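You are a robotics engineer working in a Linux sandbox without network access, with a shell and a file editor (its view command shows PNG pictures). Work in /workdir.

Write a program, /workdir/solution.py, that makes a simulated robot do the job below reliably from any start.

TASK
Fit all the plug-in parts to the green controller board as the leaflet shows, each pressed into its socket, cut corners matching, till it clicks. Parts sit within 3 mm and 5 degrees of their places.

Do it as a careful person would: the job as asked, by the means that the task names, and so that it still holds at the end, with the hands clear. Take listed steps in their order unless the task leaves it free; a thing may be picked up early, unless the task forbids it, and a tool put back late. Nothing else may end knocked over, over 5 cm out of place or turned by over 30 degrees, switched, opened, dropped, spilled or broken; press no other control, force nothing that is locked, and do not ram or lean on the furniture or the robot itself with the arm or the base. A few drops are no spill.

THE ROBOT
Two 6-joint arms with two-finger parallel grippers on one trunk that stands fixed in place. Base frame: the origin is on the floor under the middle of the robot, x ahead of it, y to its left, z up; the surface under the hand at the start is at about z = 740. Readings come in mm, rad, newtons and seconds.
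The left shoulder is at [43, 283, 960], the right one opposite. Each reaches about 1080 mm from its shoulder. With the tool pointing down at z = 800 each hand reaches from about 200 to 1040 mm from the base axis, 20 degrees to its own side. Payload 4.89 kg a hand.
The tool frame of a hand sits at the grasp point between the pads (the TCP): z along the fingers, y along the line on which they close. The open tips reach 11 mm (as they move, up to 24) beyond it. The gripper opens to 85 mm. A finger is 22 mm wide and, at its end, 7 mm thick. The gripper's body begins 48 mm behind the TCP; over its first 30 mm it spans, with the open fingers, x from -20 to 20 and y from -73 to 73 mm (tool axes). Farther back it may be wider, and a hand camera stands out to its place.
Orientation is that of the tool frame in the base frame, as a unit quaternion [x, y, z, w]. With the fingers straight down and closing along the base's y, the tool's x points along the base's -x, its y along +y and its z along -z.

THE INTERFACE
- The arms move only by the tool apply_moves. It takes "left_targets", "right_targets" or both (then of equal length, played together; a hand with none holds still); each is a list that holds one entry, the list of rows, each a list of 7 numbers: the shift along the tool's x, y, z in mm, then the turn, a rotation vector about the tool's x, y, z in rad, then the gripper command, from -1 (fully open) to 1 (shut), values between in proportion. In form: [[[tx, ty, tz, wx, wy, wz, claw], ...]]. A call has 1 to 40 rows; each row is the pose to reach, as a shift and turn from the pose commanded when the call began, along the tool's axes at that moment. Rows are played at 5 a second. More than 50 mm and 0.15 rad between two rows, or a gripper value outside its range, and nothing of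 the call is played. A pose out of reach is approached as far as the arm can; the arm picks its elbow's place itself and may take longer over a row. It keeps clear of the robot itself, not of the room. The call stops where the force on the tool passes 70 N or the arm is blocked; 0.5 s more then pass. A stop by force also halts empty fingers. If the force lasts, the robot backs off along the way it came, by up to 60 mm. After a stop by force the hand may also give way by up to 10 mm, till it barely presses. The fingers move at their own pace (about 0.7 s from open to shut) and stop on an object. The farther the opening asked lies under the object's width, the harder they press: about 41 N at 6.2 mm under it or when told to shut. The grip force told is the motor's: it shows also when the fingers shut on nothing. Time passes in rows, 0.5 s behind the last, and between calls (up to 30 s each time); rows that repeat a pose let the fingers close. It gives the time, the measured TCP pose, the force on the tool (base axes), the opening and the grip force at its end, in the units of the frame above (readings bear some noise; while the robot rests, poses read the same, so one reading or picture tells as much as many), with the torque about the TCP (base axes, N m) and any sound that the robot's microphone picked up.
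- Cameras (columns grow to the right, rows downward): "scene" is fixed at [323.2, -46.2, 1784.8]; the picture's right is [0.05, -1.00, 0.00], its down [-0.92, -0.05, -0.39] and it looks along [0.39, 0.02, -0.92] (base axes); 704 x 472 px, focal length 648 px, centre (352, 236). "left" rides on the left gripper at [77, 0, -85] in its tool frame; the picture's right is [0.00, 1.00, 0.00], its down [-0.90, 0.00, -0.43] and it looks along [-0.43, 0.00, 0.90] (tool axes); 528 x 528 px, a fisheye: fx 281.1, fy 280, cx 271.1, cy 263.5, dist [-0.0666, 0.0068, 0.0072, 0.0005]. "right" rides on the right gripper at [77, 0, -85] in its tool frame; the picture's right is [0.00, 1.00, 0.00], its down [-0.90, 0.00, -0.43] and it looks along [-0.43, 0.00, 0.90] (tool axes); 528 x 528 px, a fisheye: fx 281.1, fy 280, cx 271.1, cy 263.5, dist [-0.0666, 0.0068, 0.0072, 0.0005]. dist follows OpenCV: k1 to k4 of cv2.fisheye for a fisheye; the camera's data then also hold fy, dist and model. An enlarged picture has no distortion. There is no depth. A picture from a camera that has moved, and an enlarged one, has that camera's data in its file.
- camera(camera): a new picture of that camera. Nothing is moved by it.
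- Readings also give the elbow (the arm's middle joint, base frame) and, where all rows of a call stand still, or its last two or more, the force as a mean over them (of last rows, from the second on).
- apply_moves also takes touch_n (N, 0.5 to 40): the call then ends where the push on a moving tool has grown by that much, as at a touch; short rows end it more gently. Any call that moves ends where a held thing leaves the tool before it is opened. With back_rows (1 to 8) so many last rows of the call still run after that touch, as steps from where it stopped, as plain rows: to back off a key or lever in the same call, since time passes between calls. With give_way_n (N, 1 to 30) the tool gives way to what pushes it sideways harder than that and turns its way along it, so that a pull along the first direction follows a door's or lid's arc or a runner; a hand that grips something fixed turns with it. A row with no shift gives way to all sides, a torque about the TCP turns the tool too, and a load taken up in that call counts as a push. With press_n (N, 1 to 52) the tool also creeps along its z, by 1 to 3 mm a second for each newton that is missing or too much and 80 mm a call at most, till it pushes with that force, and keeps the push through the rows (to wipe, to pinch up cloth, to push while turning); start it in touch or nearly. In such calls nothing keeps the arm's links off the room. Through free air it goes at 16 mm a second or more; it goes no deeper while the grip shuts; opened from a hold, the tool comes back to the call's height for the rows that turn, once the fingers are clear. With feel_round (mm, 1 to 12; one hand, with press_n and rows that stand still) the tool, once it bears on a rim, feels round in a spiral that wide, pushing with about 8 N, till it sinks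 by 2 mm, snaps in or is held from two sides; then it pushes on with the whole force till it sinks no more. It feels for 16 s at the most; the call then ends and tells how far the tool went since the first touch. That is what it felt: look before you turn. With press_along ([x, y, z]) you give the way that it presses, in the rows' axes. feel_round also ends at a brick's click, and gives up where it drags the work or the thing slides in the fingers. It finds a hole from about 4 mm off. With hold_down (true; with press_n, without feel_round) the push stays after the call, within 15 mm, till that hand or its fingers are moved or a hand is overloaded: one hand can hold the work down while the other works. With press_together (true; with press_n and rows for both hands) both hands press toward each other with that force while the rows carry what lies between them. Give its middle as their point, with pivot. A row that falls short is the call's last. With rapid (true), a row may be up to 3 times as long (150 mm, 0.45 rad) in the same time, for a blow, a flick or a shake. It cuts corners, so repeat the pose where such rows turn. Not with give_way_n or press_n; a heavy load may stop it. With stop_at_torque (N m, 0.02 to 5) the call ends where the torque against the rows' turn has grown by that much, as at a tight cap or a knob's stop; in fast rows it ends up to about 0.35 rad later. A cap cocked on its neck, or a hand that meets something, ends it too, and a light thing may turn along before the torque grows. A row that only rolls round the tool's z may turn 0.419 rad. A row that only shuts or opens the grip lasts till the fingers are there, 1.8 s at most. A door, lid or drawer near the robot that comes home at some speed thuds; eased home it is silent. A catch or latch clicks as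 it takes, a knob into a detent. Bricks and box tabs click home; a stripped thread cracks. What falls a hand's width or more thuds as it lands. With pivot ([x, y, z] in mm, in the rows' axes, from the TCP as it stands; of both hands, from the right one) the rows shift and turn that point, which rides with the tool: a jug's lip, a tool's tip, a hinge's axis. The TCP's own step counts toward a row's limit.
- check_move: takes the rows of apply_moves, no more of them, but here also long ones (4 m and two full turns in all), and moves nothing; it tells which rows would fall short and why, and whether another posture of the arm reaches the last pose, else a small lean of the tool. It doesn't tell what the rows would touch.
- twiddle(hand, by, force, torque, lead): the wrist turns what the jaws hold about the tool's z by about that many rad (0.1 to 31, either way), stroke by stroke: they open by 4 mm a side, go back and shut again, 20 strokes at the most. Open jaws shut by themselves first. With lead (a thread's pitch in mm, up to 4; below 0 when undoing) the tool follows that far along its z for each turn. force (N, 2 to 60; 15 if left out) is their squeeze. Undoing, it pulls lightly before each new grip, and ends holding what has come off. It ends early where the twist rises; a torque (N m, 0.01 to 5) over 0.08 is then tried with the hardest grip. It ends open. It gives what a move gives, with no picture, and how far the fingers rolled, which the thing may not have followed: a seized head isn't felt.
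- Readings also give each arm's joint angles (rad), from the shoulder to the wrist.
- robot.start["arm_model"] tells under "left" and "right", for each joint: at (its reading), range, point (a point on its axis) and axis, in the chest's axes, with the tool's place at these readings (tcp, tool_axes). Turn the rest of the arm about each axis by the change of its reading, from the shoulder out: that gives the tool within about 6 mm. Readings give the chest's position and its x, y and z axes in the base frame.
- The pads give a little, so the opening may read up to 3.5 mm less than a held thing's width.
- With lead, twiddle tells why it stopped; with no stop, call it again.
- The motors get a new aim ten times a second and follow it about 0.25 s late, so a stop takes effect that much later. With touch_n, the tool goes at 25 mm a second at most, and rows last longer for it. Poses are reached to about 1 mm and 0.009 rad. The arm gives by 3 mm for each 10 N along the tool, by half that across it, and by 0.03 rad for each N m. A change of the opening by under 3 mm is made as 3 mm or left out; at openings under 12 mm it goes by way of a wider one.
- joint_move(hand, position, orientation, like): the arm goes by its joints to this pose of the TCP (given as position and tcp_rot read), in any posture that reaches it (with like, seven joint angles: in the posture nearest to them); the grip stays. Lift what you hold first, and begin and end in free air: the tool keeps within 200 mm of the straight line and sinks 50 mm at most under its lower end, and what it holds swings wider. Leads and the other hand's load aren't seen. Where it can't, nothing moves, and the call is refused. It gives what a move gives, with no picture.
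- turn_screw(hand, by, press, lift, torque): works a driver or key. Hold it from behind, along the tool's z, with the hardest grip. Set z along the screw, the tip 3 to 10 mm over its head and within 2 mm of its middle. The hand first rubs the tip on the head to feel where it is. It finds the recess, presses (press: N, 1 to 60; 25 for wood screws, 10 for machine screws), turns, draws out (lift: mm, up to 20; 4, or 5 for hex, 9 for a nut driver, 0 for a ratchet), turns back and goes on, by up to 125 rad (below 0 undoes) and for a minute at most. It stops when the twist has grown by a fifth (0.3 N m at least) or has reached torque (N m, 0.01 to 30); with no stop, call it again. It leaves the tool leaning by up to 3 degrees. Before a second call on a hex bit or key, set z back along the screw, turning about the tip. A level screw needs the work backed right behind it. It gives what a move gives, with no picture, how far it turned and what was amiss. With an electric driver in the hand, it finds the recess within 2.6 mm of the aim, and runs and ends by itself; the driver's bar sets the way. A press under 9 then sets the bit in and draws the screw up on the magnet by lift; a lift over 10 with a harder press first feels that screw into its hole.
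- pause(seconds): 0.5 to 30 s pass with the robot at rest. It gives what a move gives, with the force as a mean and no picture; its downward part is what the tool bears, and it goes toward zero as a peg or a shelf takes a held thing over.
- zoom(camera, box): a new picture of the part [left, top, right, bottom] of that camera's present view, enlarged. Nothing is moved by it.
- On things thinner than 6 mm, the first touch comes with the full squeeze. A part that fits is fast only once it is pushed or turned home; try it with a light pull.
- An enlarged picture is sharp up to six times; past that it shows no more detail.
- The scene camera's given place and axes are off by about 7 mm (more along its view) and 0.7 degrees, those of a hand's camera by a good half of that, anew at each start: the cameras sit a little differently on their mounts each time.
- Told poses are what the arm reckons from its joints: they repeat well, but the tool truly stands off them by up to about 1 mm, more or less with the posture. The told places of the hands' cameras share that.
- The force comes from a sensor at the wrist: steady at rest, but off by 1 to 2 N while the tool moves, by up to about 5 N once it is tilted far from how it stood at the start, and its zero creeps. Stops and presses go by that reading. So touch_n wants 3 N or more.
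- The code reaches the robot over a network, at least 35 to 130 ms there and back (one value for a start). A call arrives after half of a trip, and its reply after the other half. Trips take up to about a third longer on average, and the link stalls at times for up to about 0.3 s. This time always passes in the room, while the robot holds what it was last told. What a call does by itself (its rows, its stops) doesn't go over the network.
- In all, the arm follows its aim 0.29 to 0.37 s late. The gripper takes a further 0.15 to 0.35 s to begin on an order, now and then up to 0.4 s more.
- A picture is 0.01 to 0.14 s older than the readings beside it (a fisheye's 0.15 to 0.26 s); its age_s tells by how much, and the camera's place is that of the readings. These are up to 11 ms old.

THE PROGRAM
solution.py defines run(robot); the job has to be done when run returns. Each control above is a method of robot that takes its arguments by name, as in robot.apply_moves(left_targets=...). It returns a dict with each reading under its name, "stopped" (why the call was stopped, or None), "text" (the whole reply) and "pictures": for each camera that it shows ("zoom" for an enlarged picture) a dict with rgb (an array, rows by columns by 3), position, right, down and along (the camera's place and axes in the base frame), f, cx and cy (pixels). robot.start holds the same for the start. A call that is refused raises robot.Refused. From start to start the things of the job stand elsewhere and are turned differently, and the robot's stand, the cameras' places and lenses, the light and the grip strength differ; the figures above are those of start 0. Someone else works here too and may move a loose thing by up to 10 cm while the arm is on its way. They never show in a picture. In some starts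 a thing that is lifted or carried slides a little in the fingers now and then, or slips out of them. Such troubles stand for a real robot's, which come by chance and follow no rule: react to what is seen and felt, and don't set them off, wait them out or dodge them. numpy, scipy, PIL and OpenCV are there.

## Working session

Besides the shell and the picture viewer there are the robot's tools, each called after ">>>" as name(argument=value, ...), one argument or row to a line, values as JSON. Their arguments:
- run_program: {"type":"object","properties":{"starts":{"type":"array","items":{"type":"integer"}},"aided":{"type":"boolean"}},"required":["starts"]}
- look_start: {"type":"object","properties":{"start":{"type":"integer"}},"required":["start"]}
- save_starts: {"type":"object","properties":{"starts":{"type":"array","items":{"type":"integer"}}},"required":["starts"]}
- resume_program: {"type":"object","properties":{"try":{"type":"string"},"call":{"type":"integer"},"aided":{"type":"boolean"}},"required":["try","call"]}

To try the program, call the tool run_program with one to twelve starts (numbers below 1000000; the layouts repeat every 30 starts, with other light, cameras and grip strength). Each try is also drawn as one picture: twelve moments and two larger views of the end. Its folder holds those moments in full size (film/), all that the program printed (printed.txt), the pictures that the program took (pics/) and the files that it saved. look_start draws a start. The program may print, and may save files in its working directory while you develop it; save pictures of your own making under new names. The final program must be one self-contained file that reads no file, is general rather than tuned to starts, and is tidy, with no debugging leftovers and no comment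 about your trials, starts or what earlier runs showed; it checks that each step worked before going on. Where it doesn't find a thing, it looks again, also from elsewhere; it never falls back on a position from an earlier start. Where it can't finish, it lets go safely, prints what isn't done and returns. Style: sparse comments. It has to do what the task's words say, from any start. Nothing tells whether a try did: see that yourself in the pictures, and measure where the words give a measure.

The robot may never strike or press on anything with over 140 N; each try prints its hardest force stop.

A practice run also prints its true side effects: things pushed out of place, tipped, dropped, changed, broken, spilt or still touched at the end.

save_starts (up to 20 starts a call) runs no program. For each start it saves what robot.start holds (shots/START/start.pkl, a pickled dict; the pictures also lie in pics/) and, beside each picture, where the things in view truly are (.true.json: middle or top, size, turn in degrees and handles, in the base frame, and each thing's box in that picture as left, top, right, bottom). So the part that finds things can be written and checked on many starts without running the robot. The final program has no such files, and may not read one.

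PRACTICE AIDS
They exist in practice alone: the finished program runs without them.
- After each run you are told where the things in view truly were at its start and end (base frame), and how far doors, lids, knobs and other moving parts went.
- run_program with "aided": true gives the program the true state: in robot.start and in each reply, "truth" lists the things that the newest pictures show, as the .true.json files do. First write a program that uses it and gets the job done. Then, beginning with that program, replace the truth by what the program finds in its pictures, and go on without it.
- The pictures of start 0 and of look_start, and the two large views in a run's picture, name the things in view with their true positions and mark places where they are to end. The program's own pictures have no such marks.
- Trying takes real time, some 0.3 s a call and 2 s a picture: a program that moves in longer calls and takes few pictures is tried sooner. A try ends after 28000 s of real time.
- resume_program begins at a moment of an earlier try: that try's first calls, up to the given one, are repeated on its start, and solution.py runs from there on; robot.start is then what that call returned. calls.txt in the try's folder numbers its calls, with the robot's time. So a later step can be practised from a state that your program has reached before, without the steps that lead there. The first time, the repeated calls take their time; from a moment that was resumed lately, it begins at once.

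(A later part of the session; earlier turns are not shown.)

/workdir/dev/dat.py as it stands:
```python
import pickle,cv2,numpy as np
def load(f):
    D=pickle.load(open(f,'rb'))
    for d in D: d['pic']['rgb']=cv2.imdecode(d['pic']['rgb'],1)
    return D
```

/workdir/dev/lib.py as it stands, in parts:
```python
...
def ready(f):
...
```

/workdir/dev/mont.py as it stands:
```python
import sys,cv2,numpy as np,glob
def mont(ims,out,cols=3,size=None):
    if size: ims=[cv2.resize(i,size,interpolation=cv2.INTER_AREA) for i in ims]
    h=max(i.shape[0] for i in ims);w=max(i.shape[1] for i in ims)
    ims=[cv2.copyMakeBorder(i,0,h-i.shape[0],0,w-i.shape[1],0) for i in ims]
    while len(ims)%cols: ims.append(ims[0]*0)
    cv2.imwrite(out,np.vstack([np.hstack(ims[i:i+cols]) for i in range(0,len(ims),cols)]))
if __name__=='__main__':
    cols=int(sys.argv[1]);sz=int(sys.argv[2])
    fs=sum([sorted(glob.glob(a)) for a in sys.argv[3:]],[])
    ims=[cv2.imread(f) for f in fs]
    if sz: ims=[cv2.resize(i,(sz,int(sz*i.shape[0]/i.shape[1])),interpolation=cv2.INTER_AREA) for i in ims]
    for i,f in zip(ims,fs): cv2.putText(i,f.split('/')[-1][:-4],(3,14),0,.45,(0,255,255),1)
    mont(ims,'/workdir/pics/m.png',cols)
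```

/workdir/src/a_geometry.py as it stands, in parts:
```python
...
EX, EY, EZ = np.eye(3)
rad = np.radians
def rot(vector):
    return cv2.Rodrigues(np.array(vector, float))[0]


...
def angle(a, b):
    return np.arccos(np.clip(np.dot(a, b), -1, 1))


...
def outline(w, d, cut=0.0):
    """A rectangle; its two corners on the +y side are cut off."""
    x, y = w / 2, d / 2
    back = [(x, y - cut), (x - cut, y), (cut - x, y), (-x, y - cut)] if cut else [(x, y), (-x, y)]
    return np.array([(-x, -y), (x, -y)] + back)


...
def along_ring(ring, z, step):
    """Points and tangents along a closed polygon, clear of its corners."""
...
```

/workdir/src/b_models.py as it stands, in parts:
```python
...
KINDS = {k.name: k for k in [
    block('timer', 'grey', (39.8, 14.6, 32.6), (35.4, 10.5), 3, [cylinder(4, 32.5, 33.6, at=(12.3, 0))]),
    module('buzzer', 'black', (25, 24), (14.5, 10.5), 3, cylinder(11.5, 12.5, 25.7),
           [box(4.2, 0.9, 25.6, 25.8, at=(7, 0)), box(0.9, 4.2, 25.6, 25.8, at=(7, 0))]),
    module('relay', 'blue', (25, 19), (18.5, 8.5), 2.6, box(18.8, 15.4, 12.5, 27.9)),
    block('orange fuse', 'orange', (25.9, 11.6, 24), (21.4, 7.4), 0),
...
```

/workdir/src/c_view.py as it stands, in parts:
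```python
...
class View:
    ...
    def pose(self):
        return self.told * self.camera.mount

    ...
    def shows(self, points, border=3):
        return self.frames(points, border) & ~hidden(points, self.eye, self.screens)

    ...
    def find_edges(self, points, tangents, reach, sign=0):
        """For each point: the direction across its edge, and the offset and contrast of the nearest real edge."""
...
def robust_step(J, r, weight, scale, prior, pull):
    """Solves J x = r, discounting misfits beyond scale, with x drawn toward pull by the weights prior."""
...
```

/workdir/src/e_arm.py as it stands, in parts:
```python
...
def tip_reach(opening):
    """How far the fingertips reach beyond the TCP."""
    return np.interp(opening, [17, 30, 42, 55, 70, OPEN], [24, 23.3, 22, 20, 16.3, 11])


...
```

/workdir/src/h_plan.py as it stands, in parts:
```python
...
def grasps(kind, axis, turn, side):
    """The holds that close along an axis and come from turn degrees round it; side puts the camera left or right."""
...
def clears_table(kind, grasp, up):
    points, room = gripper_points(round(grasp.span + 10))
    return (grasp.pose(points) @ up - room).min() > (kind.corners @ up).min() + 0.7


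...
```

View /workdir/pics/m.png

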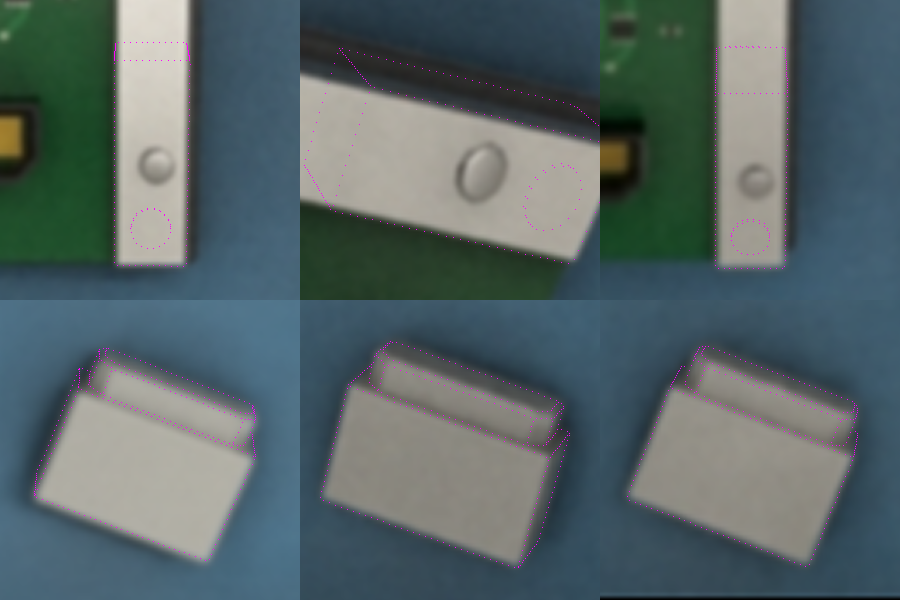

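View /workdir/pics/h_start8.png

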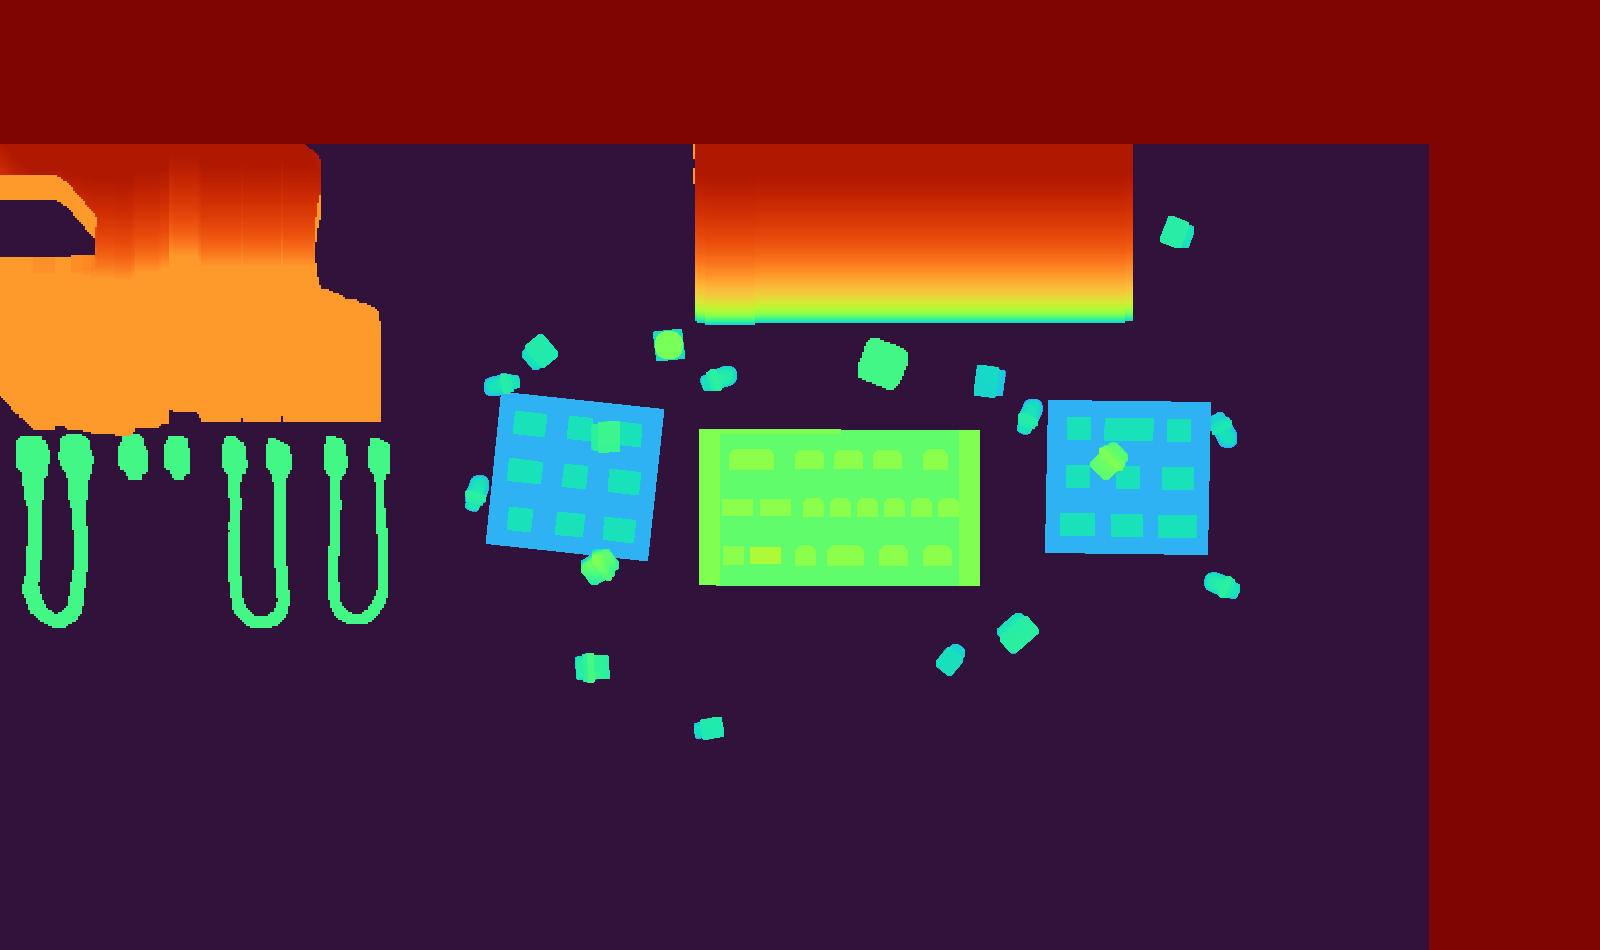

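```bash
cd /workdir/dev; export OMP_NUM_THREADS=1 OPENBLAS_NUM_THREADS=1; cat > t8.py <<'EOF'
from lib import *
for name in ('red lamp','relay','orange terminal','grey terminal','timer','red fuse','coding block','buzzer'):
    k=KINDS[name];print(name,[np.round(r,2) for r in k.rests[:4]])
    for rest in (k.rests[0],):
      for turn in np.arange(0,360,5):
        ap=rot(EX*rad(turn))@-EZ
        l1,l2=np.degrees(angle(ap,-rest)),np.degrees(angle(ap,-EZ))
        if l1>62 or l2>62: continue
        row=[]
        for side in (1,-1):
            G=grasps(k,0,turn,side)
            ok=[g for g in G if clears_table(k,g,rest) and clears_table(k,g,EZ)]
            row.append('%3d/%3d/%3d/%3d '%(len(G),sum(clears_table(k,g,rest) for g in G),sum(clears_table(k,g,EZ) for g in G),len(ok))+('f%.0f w%.1f tip %s'%(ok[0].firmness,ok[0].width,(ok[0].pose(EZ*tip_reach(ok[0].width))-k.foot).round(1)[1:]) if ok else '-'*28))
        print('  ',turn,'%d %d'%(l1,l2),*row)
EOF
python3 t8.py
```

```text
red lamp [array([ 0.  ,  1.  , -0.06]), array([-0.  , -1.  , -0.06]), array([ 0.99,  0.  , -0.1 ]), array([-0.99, -0.  , -0.1 ])]
   300 33 59  58/  7/  0/  0 ----------------------------  58/  7/ 23/  0 ----------------------------
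   305 38 55  55/  8/  0/  0 ----------------------------  55/  8/ 19/  0 ----------------------------
   310 43 50  56/  9/  5/  0 ----------------------------  56/  9/ 20/  0 ----------------------------
   315 48 45  53/  9/ 17/  0 ----------------------------  53/  1/ 17/  0 ----------------------------
   320 53 40  47/  7/ 15/  0 ----------------------------  47/  0/ 15/  0 ----------------------------
   325 58 35  50/  9/ 20/  0 ----------------------------  50/  0/ 20/  0 ----------------------------
relay [array([-0.  ,  0.99, -0.12]), array([ 0.  , -0.99, -0.12]), array([ 0.98, -0.  , -0.2 ]), array([-0.98, -0.  , -0.2 ])]
   300 36 59  80/ 24/  0/  0 ----------------------------  80/ 24/ 32/  5 f15 w18.8 tip [ 0.7 24.7]
   305 41 55  88/ 28/  0/  0 ----------------------------  88/ 28/ 40/  8 f13 w18.8 tip [ 2.7 23.2]
   310 46 50  90/ 28/ 18/  6 f15 w18.8 tip [ 5.7 18.8]  90/ 27/ 42/  9 f15 w18.8 tip [ 5.7 18.8]
   315 51 45  87/ 26/ 44/  9 f16 w18.8 tip [ 5.3 19.3]  87/  0/ 44/  0 ----------------------------
   320 56 40  94/ 31/ 51/ 12 f19 w18.8 tip [ 3.9 18.5]  94/  0/ 51/  0 ----------------------------
   325 61 35  94/ 29/ 53/ 11 f20 w18.8 tip [ 3.4 18.9]  94/  0/ 53/  0 ----------------------------
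orange terminal [array([-0.,  1., -0.]), array([-0., -1., -0.]), array([ 1., -0., -0.]), array([-1., -0., -0.])]
   300 30 59 117/ 32/  0/  0 ---------------------------- 117/ 32/ 56/ 13 f25 w15.2 tip [ 0. 12.]
   305 35 55 122/ 32/  0/  0 ---------------------------- 122/ 32/ 61/ 14 f24 w15.2 tip [ 1.2 12.9]
   310 39 50 124/ 31/ 18/  2 f11 w15.2 tip [ 3.8 19.1] 124/ 31/ 62/ 12 f22 w15.2 tip [ 3.1 10.7]
   315 44 45 125/ 27/ 67/ 12 f22 w15.2 tip [ 3.2 10.9] 125/ 27/ 67/ 12 f22 w15.2 tip [ 3.2 10.9]
   320 49 40 126/ 27/ 68/ 11 f22 w15.2 tip [ 3.3 11.2] 126/  0/ 68/  0 ----------------------------
   325 54 35 131/ 29/ 75/ 14 f22 w15.2 tip [4.9 8.6] 131/  0/ 75/  0 ----------------------------
   330 59 30 133/ 30/ 80/ 16 f24 w15.2 tip [4.4 7.7] 133/  0/ 80/  0 ----------------------------
grey terminal [array([-0.,  1., -0.]), array([ 0., -1.,  0.]), array([ 1.,  0., -0.]), array([-1., -0., -0.])]
   300 30 59 117/ 35/  0/  0 ---------------------------- 117/ 35/ 57/ 15 f25 w30.4 tip [ 0. 12.]
   305 35 55 122/ 35/  0/  0 ---------------------------- 122/ 35/ 62/ 15 f24 w30.4 tip [ 1.2 12.9]
   310 39 50 124/ 34/ 17/  2 f11 w30.4 tip [ 3.8 19.1] 124/ 34/ 65/ 15 f25 w30.4 tip [ 1.1 13. ]
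   315 44 45 125/ 33/ 67/ 15 f24 w30.4 tip [2.1 9.9] 125/ 33/ 67/ 15 f24 w30.4 tip [2.1 9.9]
   320 49 40 126/ 29/ 72/ 13 f22 w30.4 tip [ 3.3 11.2] 126/  0/ 72/  0 ----------------------------
   325 54 35 131/ 31/ 79/ 17 f22 w30.4 tip [ 3.3 11.5] 131/  0/ 79/  0 ----------------------------
   330 59 30 133/ 32/ 84/ 18 f24 w30.4 tip [4.4 7.7] 133/  0/ 84/  0 ----------------------------
timer [array([-0.,  1., -0.]), array([ 0., -1.,  0.]), array([ 1.,  0., -0.]), array([-1., -0., -0.])]
   300 30 59 128/ 49/  0/  0 ---------------------------- 128/ 49/ 89/ 34 f25 w39.8 tip [ 0.  16.3]
   305 35 55 129/ 43/  0/  0 ---------------------------- 129/ 43/ 92/ 30 f25 w39.8 tip [ 1.2 17.2]
   310 39 50 130/ 38/ 40/ 10 f23 w39.8 tip [ 1.5 21.5] 130/ 38/ 95/ 27 f25 w39.8 tip [ 1.1 17.3]
   315 44 45 132/ 37/ 97/ 26 f25 w39.8 tip [ 2.1 18.4] 132/ 37/ 97/ 26 f25 w39.8 tip [ 2.1 18.4]
   320 49 40 133/ 35/104/ 26 f24 w39.8 tip [ 3.3 15.5] 133/  0/104/  0 ----------------------------
   325 54 35 135/ 35/109/ 27 f25 w39.8 tip [ 3.3 15.8] 135/  0/109/  0 ----------------------------
   330 59 30 137/ 36/115/ 29 f25 w39.8 tip [ 3.7 10.7] 137/  0/115/  0 ----------------------------
red fuse [array([-0.,  1., -0.]), array([ 0., -1.,  0.]), array([ 1.,  0., -0.]), array([-1., -0., -0.])]
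   300 30 59 112/ 19/  0/  0 ---------------------------- 112/ 19/ 55/  8 f21 w25.9 tip [ 1.3 12.8]
   305 35 55 112/ 15/  0/  0 ---------------------------- 112/ 15/ 57/  6 f18 w25.9 tip [ 2.5 13.7]
   310 39 50 114/ 15/ 14/  0 ---------------------------- 114/ 15/ 59/  6 f19 w25.9 tip [ 3.1 10.7]
   315 44 45 115/ 14/ 61/  6 f17 w25.9 tip [ 4.2 12. ] 115/ 14/ 61/  6 f17 w25.9 tip [ 4.2 12. ]
   320 49 40 120/ 15/ 66/  6 f16 w25.9 tip [5.6 9.3] 120/  0/ 66/  0 ----------------------------
   325 54 35 121/ 15/ 71/  8 f19 w25.9 tip [4.9 8.6] 121/  0/ 71/  0 ----------------------------
   330 59 30 123/ 17/ 74/  8 f17 w25.9 tip [ 5.9 10.3] 123/  0/ 74/  0 ----------------------------
coding block [array([-0.,  1., -0.]), array([ 0., -1.,  0.]), array([ 1.,  0., -0.]), array([-1., -0., -0.])]
   300 30 59 114/ 22/  0/  0 ---------------------------- 114/ 22/ 57/  9 f23 w14.9 tip [ 1.3 13.2]
   305 35 55 117/ 22/  0/  0 ---------------------------- 117/ 22/ 58/  8 f20 w14.9 tip [ 2.5 14.2]
   310 39 50 122/ 23/ 21/  2 f13 w14.9 tip [ 2.7 18.6] 122/ 23/ 64/ 10 f20 w14.9 tip [ 3.1 11.1]
   315 44 45 121/ 17/ 65/  7 f18 w14.9 tip [ 4.2 12.4] 121/ 17/ 65/  7 f18 w14.9 tip [ 4.2 12.4]
   320 49 40 125/ 20/ 72/ 10 f18 w14.9 tip [ 4.2 12.8] 125/  0/ 72/  0 ----------------------------
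   325 54 35 124/ 20/ 73/ 10 f20 w14.9 tip [4.9 9. ] 124/  0/ 73/  0 ----------------------------
   330 59 30 126/ 20/ 76/ 10 f18 w14.9 tip [ 5.9 10.7] 126/  0/ 76/  0 ----------------------------
buzzer [array([ 0.  ,  1.  , -0.04]), array([ 0.  , -1.  , -0.04]), array([ 1.  ,  0.  , -0.08]), array([-1.  ,  0.  , -0.08])]
   300 32 59  89/ 48/  0/  0 ----------------------------  89/ 48/ 30/ 11 f20 w25.0 tip [-2.6 11.4]
   305 37 55  88/ 47/  0/  0 ----------------------------  88/ 47/ 30/ 10 f20 w25.0 tip [-2.5 11.1]
   310 42 50  88/ 45/  2/  0 ----------------------------  88/ 45/ 31/ 10 f20 w25.0 tip [-2.3 10.9]
   315 47 45  83/ 39/ 31/  8 f20 w25.0 tip [-2.1 10.7]  83/ 32/ 31/  6 f18 w25.0 tip [1.1 9.7]
   320 52 40  84/ 39/ 32/  8 f18 w25.0 tip [-1.  11.7]  84/  0/ 32/  0 ----------------------------
   325 57 35  87/ 39/ 38/ 10 f20 w25.0 tip [0.7 8.7]  87/  0/ 38/  0 ----------------------------
```

```bash
cd /workdir/dev; export OMP_NUM_THREADS=1 OPENBLAS_NUM_THREADS=1; cat > t9.py <<'EOF'
from lib import *
for f in ('012_start0','012_start5','012_start9'):
  D,H,T=ready(f)
  for s,h in H.items():
    V=[d['v'] for d in D if d['tag']=='board' and d['side']==s];B=h.board
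    out=[]
    for sg in (-1,1):
        q=np.array([129.5*sg,0,16.,150,-3])
        for reach in (3,2,1.2,.8):
            A=[]
            for v in V:
                ring=outline(q[2],q[3]);P,Tn=along_ring(ring,0,2.0);L=P+[q[0],q[1],q[4]]
                ac,off,con=v.find_edges(B(L),Tn@B.R.T,reach,sign=-1);a=ac@B.R
                J=np.c_[a[:,0],a[:,1],a[:,0]*P[:,0]/q[2],a[:,1]*P[:,1]/q[3],a[:,2]]
                A.append(np.c_[J,off][v.shows(B(L))&(con>.1)])
            A=np.vstack(A);q=q+robust_step(A[:,:5],A[:,5],np.ones(len(A)),reach/4,np.ones(5)*1e-3,np.zeros(5))
        out.append(q.round(1))
    print(f,s,*out)
im=np.clip(np.exp(V[1].log)-20,0,255).astype('uint8')[:,:,::-1];cv2.imwrite('../pics/m.png',im)
EOF
python3 t9.py
```

```text
012_start0 left [-130.    -2.    13.7  149.6   -4.9] [130.2  -1.9  14.2 150.1  -5.7]
012_start0 right [-130.    -2.    13.8  149.8   -5.1] [130.2  -2.   14.4 150.2  -6. ]
012_start5 left [-129.9   -2.    13.8  149.6   -5. ] [130.2  -2.   14.3 150.2  -6.1]
012_start5 right [-130.    -2.    13.8  149.6   -4.8] [130.2  -2.1  14.2 150.   -5.8]
012_start9 left [-129.9   -2.    13.9  149.9   -5.3] [130.3  -2.   14.4 150.2  -6.1]
012_start9 right [-129.8   -2.    14.   149.7   -4.7] [130.3  -2.   14.4 150.1  -6.1]
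```

View /workdir/pics/m.png

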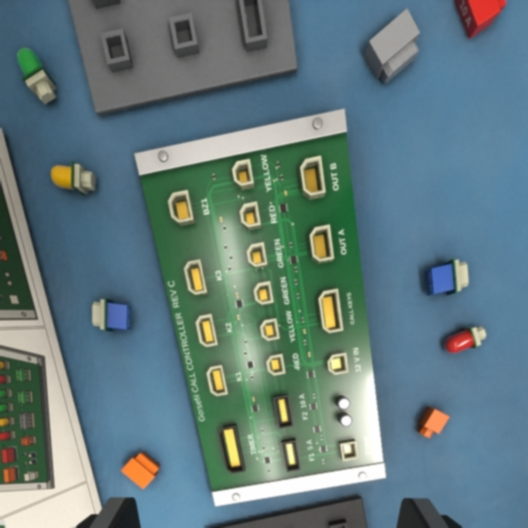

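```bash
cd /workdir; ls runs/010_start0 runs/009_start0 | head -30; tail -25 runs/010_start0/printed.txt | cut -c1-260; tail -12 runs/010_start0/calls.txt | cut -c1-220; grep -n "feel_round\|heard" dev/*.py | cut -c1-220
```

```text
runs/009_start0:
calls.txt
data.pkl
film
film.png
pics
printed.txt
solution.py

runs/010_start0:
calls.txt
film
film.png
printed.txt
solution.py
[[ 0.    1.    0.  ]
 [ 1.    0.   -0.01]
 [-0.01  0.   -1.  ]]
 -0.7 -0.2 -0.4 |  -0.8 -0.3 -0.4 |  -0.5  0.2 -1.1 |  -0.9  0.3 -1.3 |  -0.7  0.9 -1.1
 -0.5 -0.7  0.3 |  -0.5 -0.8  0.2 |  -0.6  0.0 -1.0 |  -0.4  0.2 -0.9 |  -0.7  0.7 -3.1
  0.2 -1.0  0.2 |   0.1 -0.1 -0.8 |   0.7 -0.1  0.0 |  -0.3  0.4 -1.0 |   0.4  0.3 -0.9
  0.4 -0.8  0.2 |   0.6  0.0 -0.3 |   0.3  0.0 -0.8 |   0.3  0.8 -0.6 |   0.2  1.0 -0.6
  1.2 -1.1  0.7 |   1.1 -0.2  0.2 |   0.9 -0.2 -0.1 |   1.0  0.5 -0.1 |   0.6  0.6 -0.2
touch 182.4 [615.7  44.1 801. ] F [0.0, 0.1, 0.8] w 14.7 40.9 ["stopped in row 5 (left hand): the force on the tool changed by as much as was asked; the commanded pose now lies on the row's line, as far along as the tool got"] []
feel 187.4 [614.2  44.  795.8] F [-0.1, -0.2, 1.4] w 14.7 41.0 ['the left tool went since the first touch: [-1.3, 0.1, -5.2]', 'stopped in row 2 (left hand): it sank and bears again, or is held from two sides; the commanded pose is now the measured one'] ['the
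up 189.4 [614.1  43.9 821. ] F [0.0, -0.5, -0.6] w 14.7 41.0 [] []
touch 192.1 [614.5  42.3 801.3] F [-0.3, -0.3, -0.2] w 14.7 41.6 ["stopped in row 4 (left hand): the force on the tool changed by as much as was asked; the commanded pose now lies on the row's line, as far along as the tool got"] []
feel 198.9 [613.7  44.1 795.6] F [0.0, -1.3, 2.7] w 14.7 41.2 ['the left tool went since the first touch: [-0.7, 2.0, -5.5]', 'stopped in row 2 (left hand): it sank and bears again, or is held from two sides; the commanded pose is now the measured one'] ['the 
up 200.9 [614.2  43.9 820.6] F [0.4, -0.5, -0.1] w 14.7 41.6 [] []
touch 204.1 [613.2  44.8 800. ] F [1.1, -0.6, 0.6] w 14.7 41.2 ["stopped in row 5 (left hand): the force on the tool changed by as much as was asked; the commanded pose now lies on the row's line, as far along as the tool got"] []
feel 212.5 [614.7  44.2 795.9] F [-0.5, -0.7, 0.9] w 14.7 40.9 ['the left tool went since the first touch: [0.9, -0.1, 0.1]', 'stopped in row 2 (left hand): it sank and bears again, or is held from two sides; the commanded pose is now the measured one'] ['the 
up 214.7 [614.8  44.2 820.5] F [0.0, 0.2, -0.6] w 14.7 41.5 [] []
126 180.9 s apply_moves
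127 182.4 s apply_moves
128 187.4 s apply_moves
129 189.4 s apply_moves
130 190.7 s apply_moves
131 192.1 s apply_moves
132 198.9 s apply_moves
133 200.9 s apply_moves
134 202.0 s apply_moves
135 204.1 s apply_moves
136 212.5 s apply_moves
137 214.7 s apply_moves
```

```bash
cd /workdir; tail -45 runs/010_start0/solution.py | cut -c1-250; grep -h "snap" runs/*/printed.txt | cut -c1-330 | head -8; grep -h -m3 "press" runs/00[3-7]_start0/printed.txt | cut -c1-300 | head
```

```text
        rows+=[rows[-1]]*rest
        r=s.r.apply_moves(**{s.side+'_targets':[[[float(x) for x in q] for q in rows]]},**kw)
        s.yaw,s.lean=yaw,lean
        s.upd(r)

        return r
    def aim(s,P,dist,yaw,lean):
        R=att(yaw,lean)
        return s.go(np.array(P)-R@(CAM+AL*dist),yaw,lean)
    def zoom(s,P,h,tag):
        c=s.p+s.R@CAM;d=s.R.T@(np.array(P)-c)
        x,y,z=d[1],d@[-.902,0,-.431],d@AL
        r=np.hypot(x,y)+1e-9;t=np.arctan2(r,z);td=t*(1-.0666*t*t+.0068*t**4+.0072*t**6)
        u=(271.1+281.1*td*x/r,263.5+280*td*y/r)
        r=s.r.zoom(camera=s.side,box=[int(u[0]-h),int(u[1]-h),int(u[0]+h),int(u[1]+h)])
        DATA.append(dict(tag=tag,side=s.side,p=s.p,R=s.R,pic=r['pictures']['zoom'],truth=r.get('truth')))
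    def shot(s,tag):
        r=s.r.camera(camera=s.side)
        DATA.append(dict(tag=tag,side=s.side,p=s.p,R=s.R,pic=r['pictures'][s.side],truth=r.get('truth')))
def save():
    for d in DATA: d['pic']=dict(d['pic'],rgb=cv2.imencode('.png',d['pic']['rgb'])[1])
    pickle.dump(DATA,open('data.pkl','wb'))
def tell(A,n):
    r=A.last;s=A.side
    extra=[l for l in r['text'].split('\n') if not l.startswith(('left_','right_','chest','time','left joints','right joints'))]
    print(n,r['time'],A.p,'F',r[s+'_wrist_force'],'w',r[s+'_grip_width'],r[s+'_gripper_force'],extra,[k for k in r if not k.startswith(('left','right','chest','time','text','stopped','pictures','truth'))])
def tip(A,P,yaw,lean,**kw):
    return A.go(np.array(P)-att(yaw,lean)[:,2]*24,yaw,lean,**kw)
def G(w): return 1-w/43.

def run(robot):
    L=Arm(robot,'left');L.g=1;L.yaw=-np.pi/2
    print(L.R.round(2))
    K=np.array([614.13,43.57,800.8])
    for dx in (-1,-.5,0,.5,1):
        row=[]
        for dy in (-1,-.5,0,.5,1):
            L.go(K+[dx,dy,2.5]);L.go(K+[dx,dy,-3],step=1.5,touch_n=4)
            row.append('%5.1f %4.1f %4.1f'%tuple(L.p-K))
            L.go(L.p+[0,0,5],rest=0)
        print(' | '.join(row))
    for dx,dy in ((1.5,0),(0,-2),(-1.5,1.5)):
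        L.go(K+[dx,dy,2.5]);L.go(K+[dx,dy,-3],step=1.5,touch_n=4);tell(L,'touch')
        L.go(L.p,press_n=12,feel_round=3,rest=1);tell(L,'feel')
        L.go(L.p+[0,0,25],step=5);tell(L,'up')
press15 40.7 [661.6  36.  799.2] F [-2.8, 3.9, 9.7] w 15.2 41.0 ['heard: snap'] ['heard']
press45 139.9 [710.1   1.  796.9] F [-4.7, 1.2, 3.0] w 15.6 40.9 ['heard: snap', 'stops so far: 1, the hardest at 75 N', 'stopped in row 5 (left hand): the force on the tool passed its limit at 75 N (the readings are from after the stop); the commanded pose is now the measured one'] ['heard', 'stops so far']
```

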